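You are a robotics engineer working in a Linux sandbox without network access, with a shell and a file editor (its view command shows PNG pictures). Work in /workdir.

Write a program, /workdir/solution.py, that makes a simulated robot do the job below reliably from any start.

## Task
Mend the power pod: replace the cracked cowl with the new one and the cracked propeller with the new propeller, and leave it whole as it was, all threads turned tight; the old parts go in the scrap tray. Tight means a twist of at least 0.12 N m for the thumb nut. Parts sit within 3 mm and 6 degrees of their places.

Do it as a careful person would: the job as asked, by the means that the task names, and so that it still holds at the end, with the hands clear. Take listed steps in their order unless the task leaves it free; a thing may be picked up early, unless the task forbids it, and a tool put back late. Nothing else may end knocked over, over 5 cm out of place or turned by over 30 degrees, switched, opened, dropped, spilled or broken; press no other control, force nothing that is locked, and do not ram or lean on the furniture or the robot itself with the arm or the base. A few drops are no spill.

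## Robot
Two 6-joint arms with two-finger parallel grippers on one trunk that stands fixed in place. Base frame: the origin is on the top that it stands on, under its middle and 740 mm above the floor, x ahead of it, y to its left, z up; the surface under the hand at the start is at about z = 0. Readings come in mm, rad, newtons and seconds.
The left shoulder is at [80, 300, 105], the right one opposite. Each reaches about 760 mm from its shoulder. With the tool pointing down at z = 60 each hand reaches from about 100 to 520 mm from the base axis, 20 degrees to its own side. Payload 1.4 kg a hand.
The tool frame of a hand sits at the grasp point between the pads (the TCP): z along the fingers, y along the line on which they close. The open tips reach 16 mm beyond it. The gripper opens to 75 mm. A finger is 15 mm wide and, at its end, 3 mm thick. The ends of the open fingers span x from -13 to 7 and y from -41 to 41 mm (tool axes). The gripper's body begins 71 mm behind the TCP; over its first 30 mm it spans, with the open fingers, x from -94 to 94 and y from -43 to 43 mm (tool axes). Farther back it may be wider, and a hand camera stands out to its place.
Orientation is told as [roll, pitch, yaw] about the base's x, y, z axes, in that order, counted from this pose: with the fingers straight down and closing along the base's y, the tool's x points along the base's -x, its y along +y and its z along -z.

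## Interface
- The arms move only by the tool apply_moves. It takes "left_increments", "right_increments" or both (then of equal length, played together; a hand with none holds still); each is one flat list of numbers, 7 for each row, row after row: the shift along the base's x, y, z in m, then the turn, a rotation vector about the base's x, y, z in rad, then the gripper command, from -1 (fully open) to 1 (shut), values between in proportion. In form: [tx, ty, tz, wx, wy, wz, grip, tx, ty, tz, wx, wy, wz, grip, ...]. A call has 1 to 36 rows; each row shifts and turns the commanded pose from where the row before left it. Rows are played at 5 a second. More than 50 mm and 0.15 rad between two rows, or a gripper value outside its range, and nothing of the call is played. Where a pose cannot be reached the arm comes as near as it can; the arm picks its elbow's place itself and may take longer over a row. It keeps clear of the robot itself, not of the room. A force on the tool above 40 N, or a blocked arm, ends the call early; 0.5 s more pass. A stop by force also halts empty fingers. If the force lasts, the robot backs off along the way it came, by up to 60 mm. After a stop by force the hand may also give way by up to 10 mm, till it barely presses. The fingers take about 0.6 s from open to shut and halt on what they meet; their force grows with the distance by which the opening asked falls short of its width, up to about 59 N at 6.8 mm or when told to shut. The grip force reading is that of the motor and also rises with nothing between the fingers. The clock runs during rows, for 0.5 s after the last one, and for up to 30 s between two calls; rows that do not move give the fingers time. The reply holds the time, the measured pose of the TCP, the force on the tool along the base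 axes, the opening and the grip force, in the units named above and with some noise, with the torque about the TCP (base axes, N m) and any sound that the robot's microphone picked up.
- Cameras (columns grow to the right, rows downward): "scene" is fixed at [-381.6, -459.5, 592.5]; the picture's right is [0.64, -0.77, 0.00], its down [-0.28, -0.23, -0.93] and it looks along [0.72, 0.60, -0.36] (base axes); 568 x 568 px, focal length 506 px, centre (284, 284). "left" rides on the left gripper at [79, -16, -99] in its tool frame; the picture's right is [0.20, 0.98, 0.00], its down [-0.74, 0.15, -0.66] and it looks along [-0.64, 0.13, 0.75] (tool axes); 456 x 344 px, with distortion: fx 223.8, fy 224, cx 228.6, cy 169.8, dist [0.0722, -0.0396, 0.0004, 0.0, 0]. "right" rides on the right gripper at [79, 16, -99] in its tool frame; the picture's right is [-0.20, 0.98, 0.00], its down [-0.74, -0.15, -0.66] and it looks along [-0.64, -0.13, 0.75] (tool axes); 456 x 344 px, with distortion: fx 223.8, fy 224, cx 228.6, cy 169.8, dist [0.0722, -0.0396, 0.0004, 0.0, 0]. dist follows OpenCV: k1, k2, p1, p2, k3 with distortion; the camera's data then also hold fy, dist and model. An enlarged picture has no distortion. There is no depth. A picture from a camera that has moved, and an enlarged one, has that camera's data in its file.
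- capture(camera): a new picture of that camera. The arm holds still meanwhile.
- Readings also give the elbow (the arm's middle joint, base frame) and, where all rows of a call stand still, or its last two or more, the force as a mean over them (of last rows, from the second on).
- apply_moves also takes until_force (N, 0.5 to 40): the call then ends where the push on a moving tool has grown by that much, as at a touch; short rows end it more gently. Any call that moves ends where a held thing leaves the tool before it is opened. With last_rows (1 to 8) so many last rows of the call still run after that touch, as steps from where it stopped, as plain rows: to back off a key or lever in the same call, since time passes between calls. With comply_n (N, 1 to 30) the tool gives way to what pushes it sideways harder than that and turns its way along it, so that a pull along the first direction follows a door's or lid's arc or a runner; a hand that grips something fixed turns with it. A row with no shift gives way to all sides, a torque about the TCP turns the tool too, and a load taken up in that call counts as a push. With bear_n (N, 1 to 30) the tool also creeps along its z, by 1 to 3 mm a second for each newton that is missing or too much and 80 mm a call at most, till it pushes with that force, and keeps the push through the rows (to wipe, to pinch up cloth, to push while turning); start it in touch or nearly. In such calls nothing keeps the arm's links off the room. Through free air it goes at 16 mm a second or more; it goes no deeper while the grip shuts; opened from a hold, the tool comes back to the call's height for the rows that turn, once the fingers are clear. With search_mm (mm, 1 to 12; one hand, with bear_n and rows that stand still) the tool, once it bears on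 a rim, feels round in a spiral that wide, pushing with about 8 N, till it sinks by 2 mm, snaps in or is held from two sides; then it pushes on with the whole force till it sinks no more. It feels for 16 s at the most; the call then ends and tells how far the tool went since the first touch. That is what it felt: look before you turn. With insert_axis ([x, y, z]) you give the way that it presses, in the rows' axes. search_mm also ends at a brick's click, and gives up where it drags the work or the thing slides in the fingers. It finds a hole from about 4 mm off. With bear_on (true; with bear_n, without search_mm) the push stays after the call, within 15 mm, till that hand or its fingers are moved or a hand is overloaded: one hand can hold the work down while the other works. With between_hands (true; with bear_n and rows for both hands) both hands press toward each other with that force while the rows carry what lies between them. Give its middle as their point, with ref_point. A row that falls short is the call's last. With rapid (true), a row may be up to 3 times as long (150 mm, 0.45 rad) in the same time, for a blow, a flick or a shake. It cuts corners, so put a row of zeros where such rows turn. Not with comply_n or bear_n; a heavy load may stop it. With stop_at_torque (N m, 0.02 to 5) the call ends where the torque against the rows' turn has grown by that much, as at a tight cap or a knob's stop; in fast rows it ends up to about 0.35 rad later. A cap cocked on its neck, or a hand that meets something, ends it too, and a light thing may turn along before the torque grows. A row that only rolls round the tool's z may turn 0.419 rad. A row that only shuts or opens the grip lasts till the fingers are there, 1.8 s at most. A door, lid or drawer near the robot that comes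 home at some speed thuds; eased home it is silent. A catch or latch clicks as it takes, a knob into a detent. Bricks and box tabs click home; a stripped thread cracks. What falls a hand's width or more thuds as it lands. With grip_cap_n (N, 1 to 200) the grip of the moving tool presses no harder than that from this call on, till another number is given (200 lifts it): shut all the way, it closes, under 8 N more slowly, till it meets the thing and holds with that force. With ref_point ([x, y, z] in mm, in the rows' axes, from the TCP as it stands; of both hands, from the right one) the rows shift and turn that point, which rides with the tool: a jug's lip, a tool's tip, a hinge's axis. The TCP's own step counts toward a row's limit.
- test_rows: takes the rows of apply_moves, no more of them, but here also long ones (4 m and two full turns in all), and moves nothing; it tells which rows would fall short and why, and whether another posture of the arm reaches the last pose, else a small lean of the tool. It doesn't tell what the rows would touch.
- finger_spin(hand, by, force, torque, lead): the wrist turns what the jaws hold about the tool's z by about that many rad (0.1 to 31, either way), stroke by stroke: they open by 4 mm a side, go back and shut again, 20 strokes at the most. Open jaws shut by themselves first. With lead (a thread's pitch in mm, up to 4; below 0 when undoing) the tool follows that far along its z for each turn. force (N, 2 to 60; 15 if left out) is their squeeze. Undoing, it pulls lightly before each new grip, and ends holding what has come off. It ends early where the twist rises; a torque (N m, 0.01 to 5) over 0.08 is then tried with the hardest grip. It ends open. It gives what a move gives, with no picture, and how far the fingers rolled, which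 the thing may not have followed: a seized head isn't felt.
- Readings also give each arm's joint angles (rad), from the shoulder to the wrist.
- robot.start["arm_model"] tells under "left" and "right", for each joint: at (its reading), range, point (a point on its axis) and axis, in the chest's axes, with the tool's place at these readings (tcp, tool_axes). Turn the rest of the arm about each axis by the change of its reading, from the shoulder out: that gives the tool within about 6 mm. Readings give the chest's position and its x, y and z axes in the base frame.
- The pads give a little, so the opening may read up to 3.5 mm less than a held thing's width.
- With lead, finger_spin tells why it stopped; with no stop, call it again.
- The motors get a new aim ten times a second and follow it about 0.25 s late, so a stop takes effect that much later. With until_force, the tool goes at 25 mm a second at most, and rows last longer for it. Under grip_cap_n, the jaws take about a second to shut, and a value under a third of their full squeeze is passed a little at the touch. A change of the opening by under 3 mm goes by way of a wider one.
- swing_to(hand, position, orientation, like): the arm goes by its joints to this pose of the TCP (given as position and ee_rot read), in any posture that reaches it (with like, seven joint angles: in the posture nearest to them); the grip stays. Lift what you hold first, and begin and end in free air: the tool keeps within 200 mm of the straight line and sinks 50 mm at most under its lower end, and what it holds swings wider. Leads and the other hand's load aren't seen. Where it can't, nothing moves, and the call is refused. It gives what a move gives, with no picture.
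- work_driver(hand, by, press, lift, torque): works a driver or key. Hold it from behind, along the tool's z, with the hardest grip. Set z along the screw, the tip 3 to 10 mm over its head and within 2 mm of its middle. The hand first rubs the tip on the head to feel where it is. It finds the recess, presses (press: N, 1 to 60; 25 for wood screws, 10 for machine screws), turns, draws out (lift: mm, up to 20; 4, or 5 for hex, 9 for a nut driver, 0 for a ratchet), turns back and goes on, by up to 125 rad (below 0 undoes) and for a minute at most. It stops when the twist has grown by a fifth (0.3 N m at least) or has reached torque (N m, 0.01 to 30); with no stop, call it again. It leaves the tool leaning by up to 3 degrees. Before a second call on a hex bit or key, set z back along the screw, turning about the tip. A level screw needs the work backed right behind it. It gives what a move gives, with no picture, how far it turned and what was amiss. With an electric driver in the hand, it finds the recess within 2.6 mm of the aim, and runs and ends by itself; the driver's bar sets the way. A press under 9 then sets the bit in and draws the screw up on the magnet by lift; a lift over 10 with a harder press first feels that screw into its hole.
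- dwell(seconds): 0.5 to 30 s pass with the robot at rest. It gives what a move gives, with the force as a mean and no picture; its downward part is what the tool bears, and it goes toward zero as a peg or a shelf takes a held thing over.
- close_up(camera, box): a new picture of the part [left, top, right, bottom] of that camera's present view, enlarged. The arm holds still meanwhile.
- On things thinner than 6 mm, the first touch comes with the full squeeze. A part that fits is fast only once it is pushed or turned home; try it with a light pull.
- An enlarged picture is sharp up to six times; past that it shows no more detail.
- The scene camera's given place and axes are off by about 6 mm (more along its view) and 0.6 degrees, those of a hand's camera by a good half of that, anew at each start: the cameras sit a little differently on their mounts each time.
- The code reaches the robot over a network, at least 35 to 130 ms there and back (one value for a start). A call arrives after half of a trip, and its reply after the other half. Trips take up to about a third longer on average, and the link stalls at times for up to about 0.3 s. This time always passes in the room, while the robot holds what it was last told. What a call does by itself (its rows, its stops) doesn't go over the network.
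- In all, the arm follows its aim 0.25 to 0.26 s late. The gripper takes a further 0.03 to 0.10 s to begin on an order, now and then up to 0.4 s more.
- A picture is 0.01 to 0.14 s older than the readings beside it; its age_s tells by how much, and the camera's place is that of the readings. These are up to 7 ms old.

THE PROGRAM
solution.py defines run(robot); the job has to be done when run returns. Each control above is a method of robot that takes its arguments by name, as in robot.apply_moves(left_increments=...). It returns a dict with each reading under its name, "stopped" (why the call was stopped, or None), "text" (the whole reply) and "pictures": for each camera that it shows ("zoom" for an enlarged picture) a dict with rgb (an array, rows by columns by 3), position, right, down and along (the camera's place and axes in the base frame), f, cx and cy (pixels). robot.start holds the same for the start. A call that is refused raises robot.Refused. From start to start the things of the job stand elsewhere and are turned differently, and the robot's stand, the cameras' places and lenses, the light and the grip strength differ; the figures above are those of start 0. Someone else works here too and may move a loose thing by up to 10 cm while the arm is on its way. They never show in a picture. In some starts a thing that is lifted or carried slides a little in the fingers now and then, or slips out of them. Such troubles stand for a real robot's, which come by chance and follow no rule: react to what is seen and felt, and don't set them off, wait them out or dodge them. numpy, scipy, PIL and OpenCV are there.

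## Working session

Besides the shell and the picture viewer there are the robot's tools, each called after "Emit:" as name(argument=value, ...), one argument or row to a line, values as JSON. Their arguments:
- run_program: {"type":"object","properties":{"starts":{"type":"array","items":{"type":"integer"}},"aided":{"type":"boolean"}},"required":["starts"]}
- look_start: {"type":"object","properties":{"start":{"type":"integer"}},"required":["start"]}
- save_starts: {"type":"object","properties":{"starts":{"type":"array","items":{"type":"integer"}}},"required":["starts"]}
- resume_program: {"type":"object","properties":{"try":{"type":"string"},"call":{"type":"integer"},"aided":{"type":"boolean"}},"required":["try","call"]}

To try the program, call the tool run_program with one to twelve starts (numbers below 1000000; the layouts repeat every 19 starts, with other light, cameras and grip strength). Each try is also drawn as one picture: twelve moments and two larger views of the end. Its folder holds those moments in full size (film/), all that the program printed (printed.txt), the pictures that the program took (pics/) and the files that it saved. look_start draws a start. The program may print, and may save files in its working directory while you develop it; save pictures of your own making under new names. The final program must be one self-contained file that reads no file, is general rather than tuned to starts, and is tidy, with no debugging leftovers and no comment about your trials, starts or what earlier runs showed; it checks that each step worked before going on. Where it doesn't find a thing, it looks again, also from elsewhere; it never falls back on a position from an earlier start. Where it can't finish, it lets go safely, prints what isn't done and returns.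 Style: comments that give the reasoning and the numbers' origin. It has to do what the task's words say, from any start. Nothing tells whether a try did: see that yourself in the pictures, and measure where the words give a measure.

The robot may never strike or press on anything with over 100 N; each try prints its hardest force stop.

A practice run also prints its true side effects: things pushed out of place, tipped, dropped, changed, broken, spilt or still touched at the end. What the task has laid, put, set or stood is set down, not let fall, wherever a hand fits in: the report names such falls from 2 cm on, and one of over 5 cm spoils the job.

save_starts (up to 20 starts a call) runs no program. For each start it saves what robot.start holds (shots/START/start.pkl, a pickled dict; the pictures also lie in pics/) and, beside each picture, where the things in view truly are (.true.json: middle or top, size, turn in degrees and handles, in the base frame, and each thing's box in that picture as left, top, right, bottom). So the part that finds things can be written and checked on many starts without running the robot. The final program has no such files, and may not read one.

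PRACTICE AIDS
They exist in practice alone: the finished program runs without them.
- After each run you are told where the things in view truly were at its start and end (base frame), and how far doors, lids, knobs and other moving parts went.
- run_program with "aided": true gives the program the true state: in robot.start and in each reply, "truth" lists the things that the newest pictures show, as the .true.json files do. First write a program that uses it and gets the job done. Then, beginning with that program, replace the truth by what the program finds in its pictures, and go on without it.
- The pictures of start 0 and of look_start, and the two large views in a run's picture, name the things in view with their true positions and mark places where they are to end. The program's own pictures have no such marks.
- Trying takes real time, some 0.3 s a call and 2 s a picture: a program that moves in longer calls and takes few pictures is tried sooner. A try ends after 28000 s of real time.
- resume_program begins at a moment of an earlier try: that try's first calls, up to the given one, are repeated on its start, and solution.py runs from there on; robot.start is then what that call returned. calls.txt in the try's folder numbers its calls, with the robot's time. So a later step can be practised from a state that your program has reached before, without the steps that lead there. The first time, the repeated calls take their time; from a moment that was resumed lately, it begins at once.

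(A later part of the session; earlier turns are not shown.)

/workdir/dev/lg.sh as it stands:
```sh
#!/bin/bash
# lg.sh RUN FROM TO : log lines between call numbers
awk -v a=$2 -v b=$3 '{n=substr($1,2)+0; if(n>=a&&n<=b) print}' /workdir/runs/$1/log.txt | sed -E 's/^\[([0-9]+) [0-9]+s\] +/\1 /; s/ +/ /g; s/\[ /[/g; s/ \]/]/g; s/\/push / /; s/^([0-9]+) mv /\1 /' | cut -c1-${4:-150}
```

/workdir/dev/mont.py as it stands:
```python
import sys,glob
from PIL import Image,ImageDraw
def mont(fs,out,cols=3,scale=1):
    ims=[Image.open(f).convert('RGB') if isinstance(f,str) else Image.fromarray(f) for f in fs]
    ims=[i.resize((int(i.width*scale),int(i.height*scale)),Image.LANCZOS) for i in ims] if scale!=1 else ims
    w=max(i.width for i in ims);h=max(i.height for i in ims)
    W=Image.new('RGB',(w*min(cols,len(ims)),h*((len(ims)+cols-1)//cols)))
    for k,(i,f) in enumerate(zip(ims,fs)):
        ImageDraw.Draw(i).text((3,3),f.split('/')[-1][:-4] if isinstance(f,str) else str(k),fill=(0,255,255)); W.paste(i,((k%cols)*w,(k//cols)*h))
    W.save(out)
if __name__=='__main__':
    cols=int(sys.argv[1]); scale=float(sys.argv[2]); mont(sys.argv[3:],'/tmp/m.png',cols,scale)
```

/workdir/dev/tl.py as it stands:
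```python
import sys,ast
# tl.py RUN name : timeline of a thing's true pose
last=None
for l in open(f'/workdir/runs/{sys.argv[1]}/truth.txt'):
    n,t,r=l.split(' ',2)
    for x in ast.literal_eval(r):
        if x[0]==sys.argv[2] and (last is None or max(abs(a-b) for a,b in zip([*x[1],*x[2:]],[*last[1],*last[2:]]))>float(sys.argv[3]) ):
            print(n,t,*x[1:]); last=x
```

Emit:
run_program(
  starts=[10,12,13,14,6,15,201,202,203,204,205,206],
  aided=true,
)

```text
start 10: the program ran to its end; ended at 698 s after 381 calls; force stops 0; side effects: none; picture: runs/033_start10/film.png
truly, at the start (base frame, mm): new cowl middle [253.0, 505.0, 26.0], turned 21.0 degrees; spinner backplate middle [367.0, 305.0, 95.0], turned -90.0 degrees; new propeller middle [413.0, 542.0, 20.0], turned -68.0 degrees; spinner cone middle [367.0, 305.0, 124.0], turned -90.0 degrees; cracked cowl middle [367.0, 305.0, 62.0], turned -90.0 degrees; cracked propeller middle [367.0, 305.0, 103.0], turned -90.0 degrees; red plug middle [434.0, -275.0, 6.0], turned -90.0 degrees; orange plug middle [430.0, -330.0, 6.0], turned -90.0 degrees; red plug middle [434.0, -215.0, 6.0], turned -90.0 degrees; red lead middle [313.0, -245.0, 3.0]; black plug middle [434.0, -160.0, 6.0], turned -90.0 degrees; black lead middle [313.0, -130.0, 3.0]; black plug middle [434.0, -100.0, 6.0], turned -90.0 degrees; scrap tray middle [367.0, 76.0, 15.0], turned -89.0 degrees; propeller rest middle [413.0, 542.0, 12.0], turned -68.0 degrees; leaflet middle [639.0, 508.0, 133.0], turned -92.0 degrees
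truly, at the end (base frame, mm): new cowl middle [367.0, 305.0, 62.0], turned -27.0 degrees; spinner backplate middle [368.0, 305.0, 95.0], turned -91.0 degrees; new propeller middle [367.0, 305.0, 103.0], turned -90.0 degrees; thick washer middle [367.0, 305.0, 111.0], turned -70.0 degrees; thumb nut middle [367.0, 305.0, 119.0], turned 63.0 degrees; spinner cone middle [367.0, 305.0, 124.0], turned -90.0 degrees; cracked cowl middle [295.0, 55.0, 30.0], turned -138.0 degrees; red plug middle [434.0, -275.0, 6.0], turned -90.0 degrees; orange plug middle [430.0, -330.0, 6.0], turned -90.0 degrees; red plug middle [434.0, -215.0, 6.0], turned -90.0 degrees; red lead middle [313.0, -245.0, 3.0]; black plug middle [434.0, -160.0, 6.0], turned -90.0 degrees; black lead middle [313.0, -130.0, 3.0]; black plug middle [434.0, -100.0, 6.0], turned -90.0 degrees; propeller rest middle [409.0, 541.0, 12.0], turned -68.0 degrees; wiring chart middle [699.0, -435.0, 173.0], turned -90.0 degrees
Trouble with the new propeller: the new propeller does not go home.

start 12: the program ran to its end; ended at 580 s after 331 calls; force stops 0; side effects: none; picture: runs/033_start12/film.png
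truly, at the start (base frame, mm): new cowl middle [380.0, 541.0, 26.0], turned -22.0 degrees; spinner backplate middle [367.0, 305.0, 95.0], turned -90.0 degrees; new propeller middle [210.0, 493.0, 20.0], turned -82.0 degrees; spinner cone middle [367.0, 305.0, 124.0], turned -90.0 degrees; cracked cowl middle [367.0, 305.0, 62.0], turned -90.0 degrees; cracked propeller middle [367.0, 305.0, 103.0], turned -90.0 degrees; scrap top [334.0, 134.0, 4.0], turned -78.0 degrees; red plug middle [434.0, -275.0, 6.0], turned -90.0 degrees; orange plug middle [430.0, -330.0, 6.0], turned -90.0 degrees; red plug middle [434.0, -215.0, 6.0], turned -90.0 degrees; red lead middle [313.0, -245.0, 3.0]; black plug middle [434.0, -160.0, 6.0], turned -90.0 degrees; scrap tray middle [334.0, 134.0, 15.0], turned -78.0 degrees; black lead middle [313.0, -130.0, 3.0]; black plug middle [434.0, -100.0, 6.0], turned -90.0 degrees; leaflet middle [621.0, 396.0, 133.0], turned -98.0 degrees
truly, at the end (base frame, mm): new cowl middle [367.0, 305.0, 62.0], turned -59.0 degrees; spinner backplate middle [367.0, 305.0, 95.0], turned -90.0 degrees; new propeller middle [367.0, 305.0, 103.0], turned -90.0 degrees; thick washer middle [367.0, 305.0, 111.0], turned -111.0 degrees; thumb nut middle [367.0, 305.0, 119.0], turned -168.0 degrees; spinner cone middle [367.0, 305.0, 124.0], turned -90.0 degrees; cracked cowl middle [334.0, 114.0, 30.0], turned -125.0 degrees; cracked propeller middle [320.0, 171.0, 9.0], turned -168.0 degrees; scrap top [334.0, 134.0, 4.0], turned -78.0 degrees; red plug middle [434.0, -275.0, 6.0], turned -90.0 degrees; orange plug middle [430.0, -330.0, 6.0], turned -90.0 degrees; red plug middle [434.0, -215.0, 6.0], turned -90.0 degrees; red lead middle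 [313.0, -245.0, 3.0]; black plug middle [434.0, -160.0, 6.0], turned -90.0 degrees; propeller rest middle [210.0, 493.0, 12.0], turned -82.0 degrees; black lead middle [313.0, -130.0, 3.0]

start 13: the program ran to its end; ended at 624 s after 367 calls; force stops 0; side effects: none; picture: runs/033_start13/film.png
truly, at the start (base frame, mm): new cowl middle [493.0, 418.0, 26.0], turned 83.0 degrees; spinner backplate middle [367.0, 305.0, 95.0], turned -90.0 degrees; new propeller middle [310.0, 446.0, 20.0], turned -121.0 degrees; spinner cone middle [367.0, 305.0, 124.0], turned -90.0 degrees; cracked cowl middle [367.0, 305.0, 62.0], turned -90.0 degrees; cracked propeller middle [367.0, 305.0, 103.0], turned -90.0 degrees; scrap top [398.0, 99.0, 4.0], turned -90.0 degrees; red plug middle [434.0, -275.0, 6.0], turned -90.0 degrees; orange plug middle [430.0, -330.0, 6.0], turned -90.0 degrees; red plug middle [434.0, -215.0, 6.0], turned -90.0 degrees; red lead middle [313.0, -245.0, 3.0]; black plug middle [434.0, -160.0, 6.0], turned -90.0 degrees; propeller rest middle [310.0, 446.0, 12.0], turned -121.0 degrees; black lead middle [313.0, -130.0, 3.0]; scrap tray middle [398.0, 99.0, 15.0], turned -90.0 degrees; black plug middle [434.0, -100.0, 6.0], turned -90.0 degrees
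truly, at the end (base frame, mm): new cowl middle [367.0, 305.0, 62.0], turned 68.0 degrees; spinner backplate middle [367.0, 304.0, 95.0], turned -94.0 degrees; new propeller middle [367.0, 305.0, 103.0], turned -90.0 degrees; thick washer middle [367.0, 304.0, 111.0], turned -91.0 degrees; thumb nut middle [367.0, 305.0, 119.0], turned -118.0 degrees; spinner cone middle [367.0, 305.0, 124.0], turned -90.0 degrees; cracked cowl middle [336.0, 80.0, 30.0], turned -129.0 degrees; cracked propeller middle [399.0, 133.0, 9.0], turned 179.0 degrees; scrap top [398.0, 99.0, 4.0], turned -90.0 degrees; red plug middle [434.0, -275.0, 6.0], turned -90.0 degrees; orange plug middle [430.0, -330.0, 6.0], turned -90.0 degrees; red plug middle [434.0, -215.0, 6.0], turned -90.0 degrees; red lead middle [313.0, -245.0, 3.0]; black plug middle [434.0, -160.0, 6.0], turned -90.0 degrees; propeller rest middle [308.0, 445.0, 12.0], turned -122.0 degrees; black lead middle [313.0, -130.0, 3.0]

start 14: the program ran to its end; ended at 578 s after 341 calls; force stops 0; side effects: none; picture: runs/033_start14/film.png
truly, at the start (base frame, mm): new cowl middle [330.0, 566.0, 26.0], turned 44.0 degrees; spinner backplate middle [367.0, 305.0, 95.0], turned -90.0 degrees; new propeller middle [202.0, 483.0, 20.0], turned -117.0 degrees; spinner cone middle [367.0, 305.0, 124.0], turned -90.0 degrees; cracked cowl middle [367.0, 305.0, 62.0], turned -90.0 degrees; cracked propeller middle [367.0, 305.0, 103.0], turned -90.0 degrees; scrap top [330.0, 135.0, 4.0], turned -79.0 degrees; red plug middle [434.0, -275.0, 6.0], turned -90.0 degrees; orange plug middle [430.0, -330.0, 6.0], turned -90.0 degrees; red plug middle [434.0, -215.0, 6.0], turned -90.0 degrees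; red lead middle [313.0, -245.0, 3.0]; black plug middle [434.0, -160.0, 6.0], turned -90.0 degrees; scrap tray middle [330.0, 135.0, 15.0], turned -79.0 degrees; black lead middle [313.0, -130.0, 3.0]; black plug middle [434.0, -100.0, 6.0], turned -90.0 degrees; leaflet middle [630.0, 369.0, 133.0], turned -90.0 degrees
truly, at the end (base frame, mm): new cowl middle [367.0, 304.0, 62.0], turned -1.0 degrees; spinner backplate middle [367.0, 305.0, 95.0], turned -90.0 degrees; new propeller middle [367.0, 305.0, 103.0], turned -90.0 degrees; thick washer middle [367.0, 304.0, 111.0], turned -112.0 degrees; thumb nut middle [367.0, 305.0, 119.0], turned 6.0 degrees; spinner cone middle [367.0, 305.0, 124.0], turned -91.0 degrees; cracked cowl middle [321.0, 152.0, 30.0], turned -120.0 degrees; cracked propeller middle [331.0, 97.0, 9.0], turned -170.0 degrees; scrap top [330.0, 135.0, 4.0], turned -79.0 degrees; red plug middle [434.0, -275.0, 6.0], turned -90.0 degrees; orange plug middle [430.0, -330.0, 6.0], turned -90.0 degrees; red plug middle [434.0, -215.0, 6.0], turned -90.0 degrees; red lead middle [313.0, -245.0, 3.0]; black plug middle [434.0, -160.0, 6.0], turned -90.0 degrees; propeller rest middle [202.0, 483.0, 12.0], turned -117.0 degrees; black lead middle [313.0, -130.0, 3.0]

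start 6: the program ran to its end; ended at 223 s after 129 calls; force stops 0; side effects: none; picture: runs/033_start6/film.png
truly, at the start (base frame, mm): new cowl middle [378.0, 476.0, 26.0], turned 68.0 degrees; spinner backplate middle [367.0, 305.0, 95.0], turned -90.0 degrees; new propeller middle [248.0, 444.0, 20.0], turned -114.0 degrees; spinner cone middle [367.0, 305.0, 124.0], turned -90.0 degrees; cracked cowl middle [367.0, 305.0, 62.0], turned -90.0 degrees; cracked propeller middle [367.0, 305.0, 103.0], turned -90.0 degrees; scrap top [296.0, 142.0, 4.0], turned -104.0 degrees; red plug middle [434.0, -275.0, 6.0], turned -90.0 degrees; orange plug middle [430.0, -330.0, 6.0], turned -90.0 degrees; red plug middle [434.0, -215.0, 6.0], turned -90.0 degrees; red lead middle [313.0, -245.0, 3.0]; black plug middle [434.0, -160.0, 6.0], turned -90.0 degrees; leaflet middle [590.0, 379.0, 133.0], turned -91.0 degrees; scrap tray middle [296.0, 142.0, 15.0], turned -104.0 degrees; black lead middle [313.0, -130.0, 3.0]; black plug middle [434.0, -100.0, 6.0], turned -90.0 degrees
truly, at the end (base frame, mm): new cowl middle [378.0, 476.0, 26.0], turned 68.0 degrees; spinner backplate middle [367.0, 306.0, 95.0], turned -89.0 degrees; new propeller middle [248.0, 444.0, 20.0], turned -114.0 degrees; thick washer middle [268.0, 277.0, 3.0], turned -178.0 degrees; thumb nut middle [267.0, 324.0, 6.0], turned -89.0 degrees; cracked cowl middle [367.0, 305.0, 62.0], turned -90.0 degrees; cracked propeller middle [281.0, 105.0, 9.0], turned 166.0 degrees; scrap top [296.0, 142.0, 4.0], turned -104.0 degrees; red plug middle [434.0, -275.0, 6.0], turned -90.0 degrees; orange plug middle [430.0, -330.0, 6.0], turned -90.0 degrees; red plug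 middle [434.0, -215.0, 6.0], turned -90.0 degrees; red lead middle [313.0, -245.0, 3.0]; black plug middle [434.0, -160.0, 6.0], turned -90.0 degrees; propeller rest middle [248.0, 444.0, 12.0], turned -114.0 degrees; black lead middle [313.0, -130.0, 3.0]; black plug middle [434.0, -100.0, 6.0], turned -90.0 degrees
Trouble with the backplate: the left hand has no way to get the backplate on the table.
Trouble with the backplate: the left hand has no way to get the backplate on the table.
Trouble with the backplate: the left hand has no way to get the backplate on the table.
Trouble with the backplate: the left hand has no way to get the backplate on the table.
Trouble with the backplate: the left hand has no way to get the backplate on the table.
Stopped: the backplate could not be got on the table

start 15: the program ran to its end; ended at 717 s after 452 calls; force stops 0; side effects: none; picture: runs/033_start15/film.png
truly, at the start (base frame, mm): new cowl middle [228.0, 103.0, 26.0], turned 145.0 degrees; spinner backplate middle [317.0, 55.0, 95.0], turned -90.0 degrees; new propeller middle [265.0, 308.0, 20.0], turned -63.0 degrees; spinner cone middle [317.0, 55.0, 124.0], turned -90.0 degrees; cracked cowl middle [317.0, 55.0, 62.0], turned -90.0 degrees; cracked propeller middle [317.0, 55.0, 103.0], turned -90.0 degrees; scrap top [418.0, -213.0, 4.0], turned -96.0 degrees; black plug middle [384.0, -350.0, 6.0], turned -90.0 degrees; scrap tray middle [418.0, -213.0, 15.0], turned -96.0 degrees; black plug middle [384.0, -410.0, 6.0], turned -90.0 degrees; propeller rest middle [265.0, 308.0, 12.0], turned -63.0 degrees; black lead middle [263.0, -380.0, 3.0]; red plug middle [384.0, -465.0, 6.0], turned -90.0 degrees; leaflet middle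 [536.0, 123.0, 133.0], turned -98.0 degrees; red plug middle [384.0, -525.0, 6.0], turned -90.0 degrees; red lead middle [263.0, -495.0, 3.0]
truly, at the end (base frame, mm): new cowl middle [317.0, 55.0, 62.0], turned 152.0 degrees; spinner backplate middle [316.0, 55.0, 95.0], turned 130.0 degrees; new propeller middle [316.0, 55.0, 103.0], turned -90.0 degrees; thick washer middle [317.0, 55.0, 111.0], turned -130.0 degrees; thumb nut middle [317.0, 55.0, 119.0], turned -80.0 degrees; spinner cone middle [317.0, 55.0, 124.0], turned -90.0 degrees; cracked cowl middle [387.0, -344.0, 29.0], turned -149.0 degrees; cracked propeller middle [409.0, -255.0, 9.0], turned 174.0 degrees; scrap top [418.0, -213.0, 4.0], turned -96.0 degrees; black lead middle [263.0, -380.0, 3.0]; propeller rest middle [264.0, 308.0, 12.0], turned -63.0 degrees; red lead middle [263.0, -495.0, 3.0]; black plug middle [384.0, -410.0, 6.0], turned -90.0 degrees; red plug middle [384.0, -465.0, 6.0], turned -90.0 degrees; red plug middle [384.0, -525.0, 6.0], turned -90.0 degrees; orange plug middle [380.0, -580.0, 6.0], turned -90.0 degrees
Trouble with the cracked cowl: the cracked cowl is nowhere to be seen.
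Trouble with the cone: the cone cannot be put on as it is held.

start 201: the program ran to its end; ended at 659 s after 391 calls; force stops 0; side effects: none; picture: runs/033_start201/film.png
truly, at the start (base frame, mm): new cowl middle [421.0, 177.0, 26.0], turned 29.0 degrees; spinner backplate middle [317.0, 55.0, 95.0], turned -90.0 degrees; new propeller middle [169.0, 185.0, 20.0], turned -82.0 degrees; spinner cone middle [317.0, 55.0, 124.0], turned -90.0 degrees; cracked cowl middle [317.0, 55.0, 62.0], turned -90.0 degrees; cracked propeller middle [317.0, 55.0, 103.0], turned -90.0 degrees; scrap top [412.0, -228.0, 4.0], turned -87.0 degrees; black plug middle [384.0, -350.0, 6.0], turned -90.0 degrees; scrap tray middle [412.0, -228.0, 15.0], turned -87.0 degrees; black plug middle [384.0, -410.0, 6.0], turned -90.0 degrees; black lead middle [263.0, -380.0, 3.0]; red plug middle [384.0, -465.0, 6.0], turned -90.0 degrees; red plug middle [384.0, -525.0, 6.0], turned -90.0 degrees; leaflet middle [616.0, 135.0, 133.0], turned -90.0 degrees; red lead middle [263.0, -495.0, 3.0]; propeller rest middle [169.0, 185.0, 12.0], turned -82.0 degrees
truly, at the end (base frame, mm): new cowl middle [317.0, 55.0, 62.0], turned 4.0 degrees; spinner backplate middle [317.0, 55.0, 95.0], turned -89.0 degrees; new propeller middle [317.0, 55.0, 103.0], turned -90.0 degrees; thick washer middle [317.0, 55.0, 111.0], turned -90.0 degrees; thumb nut middle [317.0, 55.0, 119.0], turned -149.0 degrees; spinner cone middle [317.0, 55.0, 124.0], turned -88.0 degrees; cracked cowl middle [345.0, -208.0, 30.0], turned -127.0 degrees; cracked propeller middle [408.0, -268.0, 9.0], turned -177.0 degrees; scrap top [412.0, -228.0, 4.0], turned -87.0 degrees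; black lead middle [263.0, -380.0, 3.0]; red lead middle [263.0, -495.0, 3.0]; black plug middle [384.0, -410.0, 6.0], turned -90.0 degrees; black plug middle [384.0, -350.0, 6.0], turned -90.0 degrees; red plug middle [384.0, -465.0, 6.0], turned -90.0 degrees; red plug middle [384.0, -525.0, 6.0], turned -90.0 degrees; propeller rest middle [168.0, 185.0, 12.0], turned -82.0 degrees

start 202: the program ran to its end; ended at 584 s after 347 calls; force stops 0; side effects: none; picture: runs/033_start202/film.png
truly, at the start (base frame, mm): new cowl middle [380.0, 541.0, 26.0], turned -22.0 degrees; spinner backplate middle [367.0, 305.0, 95.0], turned -90.0 degrees; new propeller middle [210.0, 493.0, 20.0], turned -82.0 degrees; spinner cone middle [367.0, 305.0, 124.0], turned -90.0 degrees; cracked cowl middle [367.0, 305.0, 62.0], turned -90.0 degrees; cracked propeller middle [367.0, 305.0, 103.0], turned -90.0 degrees; scrap top [334.0, 134.0, 4.0], turned -78.0 degrees; red plug middle [434.0, -275.0, 6.0], turned -90.0 degrees; orange plug middle [430.0, -330.0, 6.0], turned -90.0 degrees; red plug middle [434.0, -215.0, 6.0], turned -90.0 degrees; red lead middle [313.0, -245.0, 3.0]; black plug middle [434.0, -160.0, 6.0], turned -90.0 degrees; scrap tray middle [334.0, 134.0, 15.0], turned -78.0 degrees; black lead middle [313.0, -130.0, 3.0]; black plug middle [434.0, -100.0, 6.0], turned -90.0 degrees; leaflet middle [621.0, 396.0, 133.0], turned -98.0 degrees
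truly, at the end (base frame, mm): new cowl middle [367.0, 305.0, 62.0], turned -58.0 degrees; spinner backplate middle [367.0, 305.0, 95.0], turned -91.0 degrees; new propeller middle [367.0, 305.0, 103.0], turned -90.0 degrees; thick washer middle [367.0, 305.0, 111.0], turned -112.0 degrees; thumb nut middle [367.0, 305.0, 119.0], turned -167.0 degrees; spinner cone middle [367.0, 305.0, 124.0], turned -90.0 degrees; cracked cowl middle [328.0, 113.0, 30.0], turned -126.0 degrees; cracked propeller middle [319.0, 170.0, 9.0], turned -168.0 degrees; scrap top [334.0, 134.0, 4.0], turned -78.0 degrees; red plug middle [434.0, -275.0, 6.0], turned -90.0 degrees; orange plug middle [430.0, -330.0, 6.0], turned -90.0 degrees; red plug middle [434.0, -215.0, 6.0], turned -90.0 degrees; red lead middle [313.0, -245.0, 3.0]; black plug middle [434.0, -160.0, 6.0], turned -90.0 degrees; propeller rest middle [208.0, 492.0, 12.0], turned -82.0 degrees; black lead middle [313.0, -130.0, 3.0]

start 203: the program ran to its end; ended at 574 s after 358 calls; force stops 0; side effects: none; picture: runs/033_start203/film.png
truly, at the start (base frame, mm): new cowl middle [493.0, 418.0, 26.0], turned 83.0 degrees; spinner backplate middle [367.0, 305.0, 95.0], turned -90.0 degrees; new propeller middle [310.0, 446.0, 20.0], turned -121.0 degrees; spinner cone middle [367.0, 305.0, 124.0], turned -90.0 degrees; cracked cowl middle [367.0, 305.0, 62.0], turned -90.0 degrees; cracked propeller middle [367.0, 305.0, 103.0], turned -90.0 degrees; scrap top [398.0, 99.0, 4.0], turned -90.0 degrees; red plug middle [434.0, -275.0, 6.0], turned -90.0 degrees; orange plug middle [430.0, -330.0, 6.0], turned -90.0 degrees; red plug middle [434.0, -215.0, 6.0], turned -90.0 degrees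; red lead middle [313.0, -245.0, 3.0]; black plug middle [434.0, -160.0, 6.0], turned -90.0 degrees; propeller rest middle [310.0, 446.0, 12.0], turned -121.0 degrees; black lead middle [313.0, -130.0, 3.0]; scrap tray middle [398.0, 99.0, 15.0], turned -90.0 degrees; black plug middle [434.0, -100.0, 6.0], turned -90.0 degrees
truly, at the end (base frame, mm): new cowl middle [367.0, 305.0, 62.0], turned 68.0 degrees; spinner backplate middle [367.0, 305.0, 95.0], turned 10.0 degrees; new propeller middle [367.0, 305.0, 103.0], turned -90.0 degrees; thick washer middle [367.0, 304.0, 111.0], turned -91.0 degrees; thumb nut middle [367.0, 305.0, 119.0], turned -151.0 degrees; spinner cone middle [367.0, 305.0, 124.0], turned -90.0 degrees; cracked cowl middle [336.0, 81.0, 30.0], turned -130.0 degrees; cracked propeller middle [399.0, 133.0, 9.0], turned 179.0 degrees; scrap top [398.0, 99.0, 4.0], turned -90.0 degrees; red plug middle [434.0, -275.0, 6.0], turned -90.0 degrees; orange plug middle [430.0, -330.0, 6.0], turned -90.0 degrees; red plug middle [434.0, -215.0, 6.0], turned -90.0 degrees; red lead middle [313.0, -245.0, 3.0]; black plug middle [434.0, -160.0, 6.0], turned -90.0 degrees; propeller rest middle [310.0, 445.0, 12.0], turned -121.0 degrees; black lead middle [313.0, -130.0, 3.0]

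start 204: the program ran to its end; ended at 618 s after 343 calls; force stops 0; side effects: none; picture: runs/033_start204/film.png
truly, at the start (base frame, mm): new cowl middle [330.0, 566.0, 26.0], turned 44.0 degrees; spinner backplate middle [367.0, 305.0, 95.0], turned -90.0 degrees; new propeller middle [202.0, 483.0, 20.0], turned -117.0 degrees; spinner cone middle [367.0, 305.0, 124.0], turned -90.0 degrees; cracked cowl middle [367.0, 305.0, 62.0], turned -90.0 degrees; cracked propeller middle [367.0, 305.0, 103.0], turned -90.0 degrees; scrap top [330.0, 135.0, 4.0], turned -79.0 degrees; red plug middle [434.0, -275.0, 6.0], turned -90.0 degrees; orange plug middle [430.0, -330.0, 6.0], turned -90.0 degrees; red plug middle [434.0, -215.0, 6.0], turned -90.0 degrees; red lead middle [313.0, -245.0, 3.0]; black plug middle [434.0, -160.0, 6.0], turned -90.0 degrees; scrap tray middle [330.0, 135.0, 15.0], turned -79.0 degrees; black lead middle [313.0, -130.0, 3.0]; black plug middle [434.0, -100.0, 6.0], turned -90.0 degrees; leaflet middle [630.0, 369.0, 133.0], turned -90.0 degrees
truly, at the end (base frame, mm): new cowl middle [366.0, 305.0, 62.0], turned 0.0 degrees; spinner backplate middle [367.0, 305.0, 95.0], turned -90.0 degrees; new propeller middle [367.0, 305.0, 103.0], turned -90.0 degrees; thick washer middle [367.0, 305.0, 111.0], turned -91.0 degrees; thumb nut middle [367.0, 305.0, 119.0], turned 40.0 degrees; spinner cone middle [367.0, 305.0, 124.0], turned -90.0 degrees; cracked cowl middle [330.0, 114.0, 30.0], turned -126.0 degrees; cracked propeller middle [318.0, 172.0, 9.0], turned -169.0 degrees; scrap top [330.0, 135.0, 4.0], turned -79.0 degrees; red plug middle [434.0, -275.0, 6.0], turned -90.0 degrees; orange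 plug middle [430.0, -330.0, 6.0], turned -90.0 degrees; red plug middle [434.0, -215.0, 6.0], turned -90.0 degrees; red lead middle [313.0, -245.0, 3.0]; black plug middle [434.0, -160.0, 6.0], turned -90.0 degrees; propeller rest middle [203.0, 482.0, 12.0], turned -117.0 degrees; black lead middle [313.0, -130.0, 3.0]

start 205: the program ran to its end; ended at 672 s after 442 calls; force stops 0; side effects: none; picture: runs/033_start205/film.png
truly, at the start (base frame, mm): new cowl middle [228.0, 103.0, 26.0], turned 145.0 degrees; spinner backplate middle [317.0, 55.0, 95.0], turned -90.0 degrees; new propeller middle [265.0, 308.0, 20.0], turned -63.0 degrees; spinner cone middle [317.0, 55.0, 124.0], turned -90.0 degrees; cracked cowl middle [317.0, 55.0, 62.0], turned -90.0 degrees; cracked propeller middle [317.0, 55.0, 103.0], turned -90.0 degrees; scrap top [418.0, -213.0, 4.0], turned -96.0 degrees; black plug middle [384.0, -350.0, 6.0], turned -90.0 degrees; scrap tray middle [418.0, -213.0, 15.0], turned -96.0 degrees; black plug middle [384.0, -410.0, 6.0], turned -90.0 degrees; propeller rest middle [265.0, 308.0, 12.0], turned -63.0 degrees; black lead middle [263.0, -380.0, 3.0]; red plug middle [384.0, -465.0, 6.0], turned -90.0 degrees; leaflet middle [536.0, 123.0, 133.0], turned -98.0 degrees; red plug middle [384.0, -525.0, 6.0], turned -90.0 degrees; red lead middle [263.0, -495.0, 3.0]
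truly, at the end (base frame, mm): new cowl middle [318.0, 55.0, 62.0], turned 151.0 degrees; spinner backplate middle [317.0, 55.0, 95.0], turned 130.0 degrees; new propeller middle [317.0, 55.0, 103.0], turned -90.0 degrees; thick washer middle [317.0, 56.0, 111.0], turned -110.0 degrees; thumb nut middle [317.0, 55.0, 119.0], turned -134.0 degrees; spinner cone middle [317.0, 55.0, 124.0], turned -90.0 degrees; cracked cowl middle [354.0, -189.0, 30.0], turned -125.0 degrees; cracked propeller middle [410.0, -255.0, 9.0], turned 174.0 degrees; scrap top [418.0, -213.0, 4.0], turned -96.0 degrees; black lead middle [263.0, -380.0, 3.0]; propeller rest middle [264.0, 308.0, 12.0], turned -63.0 degrees; red lead middle [263.0, -495.0, 3.0]; black plug middle [384.0, -410.0, 6.0], turned -90.0 degrees; black plug middle [384.0, -350.0, 6.0], turned -90.0 degrees; red plug middle [384.0, -465.0, 6.0], turned -90.0 degrees; red plug middle [384.0, -525.0, 6.0], turned -90.0 degrees
Trouble with the cone: the cone cannot be put on as it is held.

start 206: the program ran to its end; ended at 665 s after 386 calls; force stops 0; side effects: none; picture: runs/033_start206/film.png
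truly, at the start (base frame, mm): new cowl middle [171.0, 159.0, 26.0], turned 32.0 degrees; spinner backplate middle [317.0, 55.0, 95.0], turned -90.0 degrees; new propeller middle [314.0, 237.0, 20.0], turned -76.0 degrees; spinner cone middle [317.0, 55.0, 124.0], turned -90.0 degrees; cracked cowl middle [317.0, 55.0, 62.0], turned -90.0 degrees; cracked propeller middle [317.0, 55.0, 103.0], turned -90.0 degrees; scrap top [440.0, -196.0, 4.0], turned -82.0 degrees; black plug middle [384.0, -350.0, 6.0], turned -90.0 degrees; propeller rest middle [314.0, 237.0, 12.0], turned -76.0 degrees; scrap tray middle [440.0, -196.0, 15.0], turned -82.0 degrees; black plug middle [384.0, -410.0, 6.0], turned -90.0 degrees; black lead middle [263.0, -380.0, 3.0]; red plug middle [384.0, -465.0, 6.0], turned -90.0 degrees; leaflet middle [539.0, 141.0, 133.0], turned -93.0 degrees; red plug middle [384.0, -525.0, 6.0], turned -90.0 degrees; red lead middle [263.0, -495.0, 3.0]
truly, at the end (base frame, mm): new cowl middle [317.0, 55.0, 62.0], turned 17.0 degrees; spinner backplate middle [317.0, 55.0, 95.0], turned 4.0 degrees; new propeller middle [317.0, 55.0, 103.0], turned 89.0 degrees; thick washer middle [317.0, 55.0, 111.0], turned 87.0 degrees; thumb nut middle [317.0, 55.0, 119.0], turned -56.0 degrees; spinner cone middle [317.0, 55.0, 124.0], turned -89.0 degrees; cracked cowl middle [368.0, -183.0, 30.0], turned -124.0 degrees; cracked propeller middle [442.0, -239.0, 9.0], turned -172.0 degrees; scrap top [440.0, -196.0, 4.0], turned -82.0 degrees; black lead middle [263.0, -380.0, 3.0]; red lead middle [263.0, -495.0, 3.0]; black plug middle [384.0, -410.0, 6.0], turned -90.0 degrees; black plug middle [384.0, -350.0, 6.0], turned -90.0 degrees; red plug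 middle [384.0, -465.0, 6.0], turned -90.0 degrees; propeller rest middle [314.0, 237.0, 12.0], turned -76.0 degrees; red plug middle [384.0, -525.0, 6.0], turned -90.0 degrees
```

```bash
cd /workdir; grep "STEP\|TROUBLE" runs/033_start15/log.txt | cut -c1-120; python3 dev/tl.py 033_start15 'cracked cowl' 1; python3 dev/tl.py 033_start15 'scrap tray' 1; n=$(grep "STEP 5" runs/033_start15/log.txt | sed -E 's/^\[([0-9]+).*/\1/'); dev/lg.sh 033_start15 $n $((n+32)) 170
```

```text
[22 23s] STEP 0 cone on the table real 73
[39 50s] STEP 1 thumb nut on the table real 109
[90 162s] STEP 2 washer on the table real 259
[107 187s] STEP 3 cracked propeller in the scrap tray real 292
[141 241s] STEP 4 backplate on the table real 374
[158 271s] STEP 5 cracked cowl in the scrap tray real 409
[238 366s] TROUBLE the cracked cowl is nowhere to be seen
[239 367s] STEP 6 new cowl on the pod real 558
[259 400s] STEP 7 backplate on the pod real 603
[278 436s] STEP 8 new propeller on the pod real 643
[299 468s] STEP 9 washer on the pod real 679
[318 500s] STEP 10 thumb nut on the pod real 710
[393 651s] STEP 11 cone on the pod real 885
[411 665s] TROUBLE the cone cannot be put on as it is held
1 0 [317.0, 55.0, 62.0] -90.0 0
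165 290.0 [319.0, 57.0, 163.0] -90.0 1
166 293.7 [347.0, -244.0, 189.0] -130.0 6
168 296.4 [347.0, -247.0, 191.0] -131.0 6
172 300.6 [393.0, -339.0, 146.0] -150.0 1
174 303.2 [393.0, -339.0, 44.0] -150.0 2
175 304.9 [393.0, -340.0, 37.0] -150.0 2
177 307.4 [387.0, -344.0, 29.0] -149.0 8
1 0 [418.0, -213.0, 15.0] -96.0 0
158 fit 37 ex left backplate 0.96/97 [310.4 364.5 1.2] [0.5 0.2 -22.2] d [-2.9 -1. -1.2]
158 -> [310.4 364.5 1.2] [0. 0. -22.2] TRUE [309.0, 361.0] z[0.0, 8.0] yaw -113.0 tilt 0
158 STEP 5 cracked cowl in the scrap tray real 409
159 use/withdraw/travel 12 [252.2 389.5 197.2] [0.5 -7.8 24.6] F [1.4 -0.5 1.1] Tz 0.01 gap 75.2 
159 PLAN cracked cowl in the scrap tray [316.8 55.1 70.3] [0. -16. 54.1]
160 fetch/approach/travel 26 [315.8 55.1 117.6] [0.4 -16.3 54.] F [3.5 4.6 3.3] Tz -0.08 gap 74.9 
161 fit 38 pod 0.77/306 [319.9 57.8 0.7] [0.1 -0.1 0.3] d [1.4 0.3 0.7]
162 fetch/move 6 [315.7 56.2 77.6] [0. -15.9 54.2] F [-0.8 -0.3 0.3] Tz -0.02 gap 74.9 
163 fetch/move 3 [315.1 55.4 68.8] [0. -15.7 54.2] F [0.2 1.3 0.] Tz -0.02 gap 74.9 
164 fetch/grip 1 [315.9 55.6 67.] [0.2 -15.9 54.1] F [0.9 0.7 -0.5] Tz 0.0 gap 56.0 
165 fetch/lift 19 [317.5 54.5 168.1] [0.1 -16.5 54.1] F [3.5 4.4 2.2] Tz -0.03 gap 56.0 
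166 set_down/aimed_at/travel 15 [346.6 -244.2 192.2] [-0.4 -9.2 13.8] F [0.7 0.7 1.6] Tz 0.02 gap 56.0 
167 fit 39 ex right scrap tray 1.00/39 [418.2 -213.8 -3.3] [0.2 0. 84.8] d [0. 0.2 -3.3]
167 -> None TRUE [418.0, -213.0] z[0.0, 30.0] yaw -96.0 tilt 0
168 outlooks/aimed_at/travel 4 [346.3 -246.6 194.3] [-0. -9.6 13.3] F [1.7 0.3 0.5] Tz -0.01 gap 56.0 
169 likely right scrap tray [array([362., -183.]), array([358., -272.])]
170 fit 40 ex right scrap tray 0.95/37 [359.8 -206.1 -12.] [-0. -0. -94.4] d [-1.8 -23.5 -12.]
170 -> None TRUE [418.0, -213.0] z[0.0, 30.0] yaw -96.0 tilt 0
171 fit 41 ex right scrap tray 0.67/49 [375. -270.2 13.7] [0. -0. 175.9] d [16.9 1.3 13.7]
171 -> [381.9 -271.1 0.] [0. 0. -4.1] TRUE [418.0, -213.0] z[0.0, 30.0] yaw -96.0 tilt 0
172 set_down/travel 8 [393.8 -337.4 150.1] [0.2 -15.9 -6.1] F [1.9 -0.2 1.9] Tz 0.06 gap 56.0 
173 fit 42 hold 0.91/130 [396.6 -337.3 119.8] [-0.2 0.1 -59.7] d [-0.2 0.3 0.7]
173 grasp [4.8 -0.1 29.8] [13.2 9.3 54.7] room [396.6 -337.3 119.8] [-0.2 0.1 -59.7] TRUE [393.0, -339.0] z[120.0, 173.0] yaw -150.0 tilt 1
174 set_down/move 9 [394. -337.2 47.3] [0.2 -16.5 -6.2] F [-0.1 -0.4 -0.4] Tz 0.04 gap 56.0 
175 set_down/touch_down 5 [395. -337.6 40.3] [0.2 -16.8 -6.2] F [1.8 -0.4 5.1] Tz 0.01 gap 56.0 
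176 set_down/release 4 [394.9 -337.6 41.2] [0.2 -17.2 -6.2] F [5. -0.6 1.2] Tz -0.01 gap 56.0 
177 set_down/release/grip 1 [394.4 -337.4 40.7] [0.3 -16.9 -6.2] F [-1.1 1.4 0.1] Tz -0.02 gap 68.4 
178 release/move 7 [396.1 -338.2 81.3] [0.3 -17.4 -6.3] F [-1.3 1.2 -1.3] Tz 0.04 gap 68.4 
179 fit 43 ex right cracked cowl 0.40/56 [390.4 -343.1 2.9] [-0.2 -0.6 -59.8] d [-8.6 -5. -8.4]
179 -> None TRUE [387.0, -344.0] z[-1.0, 60.0] yaw -149.0 tilt 8
180 outlooks/aimed_at/travel 10 [324. -342.8 198.8] [-0.2 -10.3 -6.4] F [1.7 -0.6 0.4] Tz 0.01 gap 74.7 
181 likely right cracked cowl [array([385., -345.]), array([368., -454.]), array([369., -510.])]
182 fit 44 ex right cracked cowl 0.45/65 [383.7 -345.3 9.1] [-0. 0.9 86.4] d [-1.2 -0. 5.1]
182 -> None TRUE [387.0, -344.0] z[-1.0, 60.0] yaw -149.0 tilt 8
183 fit 45 ex right cracked cowl 0.14/20 [355.8 -425. 1.1] [-0. 0.1 90.1] d [-12. 29.4 -2.9]
183 -> None TRUE [387.0, -344.0] z[-1.0, 60.0] yaw -149.0 tilt 8
184 fit 46 ex right cracked cowl 0.13/18 [405.4 -512.8 21.3] [0. 0. 89.1] d [36.5 -2.7 17.3]
184 -> None TRUE [387.0, -344.0] z[-1.0, 60.0] yaw -149.0 tilt 8
185 likely scene cracked cowl []
186 outlooks/aimed_at/travel 6 [277.9 -271.1 195.1] [0.4 -9.7 11.5] F [2.6 0.6 2.5] Tz -0.05 gap 74.7 
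187 likely right cracked cowl [array([387., -344.]), array([367., -450.]), array([368., -506.]), array([256., -448.])]
188 fit 47 ex right cracked cowl 0.44/61 [387.6 -343.5 6.8] [-0.1 0.6 76.7] d [0.5 0.8 2.8]
188 -> None TRUE [387.0, -344.0] z[-1.0, 60.0] yaw -149.0 tilt 8
189 fit 48 ex right cracked cowl 0.14/20 [389.4 -422. 26.2] [0. 0.1 89.7] d [22.5 27.9 22.2]
189 -> None TRUE [387.0, -344.0] z[-1.0, 60.0] yaw -149.0 tilt 8
190 fit 49 ex right cracked cowl 0.14/17 [376.4 -534.5 18.2] [0. 0. 88.6] d [8.6 -28.7 14.2]
190 -> None TRUE [387.0, -344.0] z[-1.0, 60.0] yaw -149.0 tilt 8
```

```bash
cd /workdir; python3 dev/mont.py 3 1 runs/033_start15/fits/039.jpg runs/033_start15/fits/041.jpg runs/033_start15/fits/043.jpg  $(grep "ex .* scrap tray" runs/033_start12/log.txt | sed -E 's/.*fit ([0-9]+) .*/\1/' | head -3 | xargs printf "runs/033_start12/fits/%03d.jpg "); for r in runs/033_*; do echo $r $(grep "ex .* scrap tray" $r/log.txt | sed -E 's/.*ex (.).* scrap tray ([^ ]+) .*/\1:\2/' | tr '\n' ' '); done
```

```text
runs/033_start10 s:0.32/38 s:0.35/19 l:0.66/34 l:0.84/52 l:0.70/37
runs/033_start12 s:0.76/91 l:0.82/58 l:0.74/45
runs/033_start13 s:0.98/118 l:0.93/46 l:0.72/29
runs/033_start14 s:0.84/101 l:0.83/57 l:0.80/50
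runs/033_start15 s:0.77/75 r:0.94/48 r:1.00/39 r:0.95/37 r:0.67/49
runs/033_start201 s:0.68/82 r:0.88/48 r:1.00/39 r:0.89/31 s:0.81/97
runs/033_start202 s:0.99/119 l:0.76/52 l:0.70/36
runs/033_start203 s:0.99/119 l:0.84/46 l:0.88/30 l:0.92/35 l:0.94/37 s:1.00/120
runs/033_start204 s:0.96/115 l:0.83/56 l:0.85/48
runs/033_start205 s:0.50/60 l:0.54/40 l:0.74/68 r:0.90/46 r:1.00/36 r:1.00/37 r:0.67/46 s:0.62/74
runs/033_start206 s:0.33/37 l:0.74/72 r:0.95/57 r:0.98/42 r:0.93/38 s:0.79/94
runs/033_start6 s:0.96/115 l:1.00/52
```

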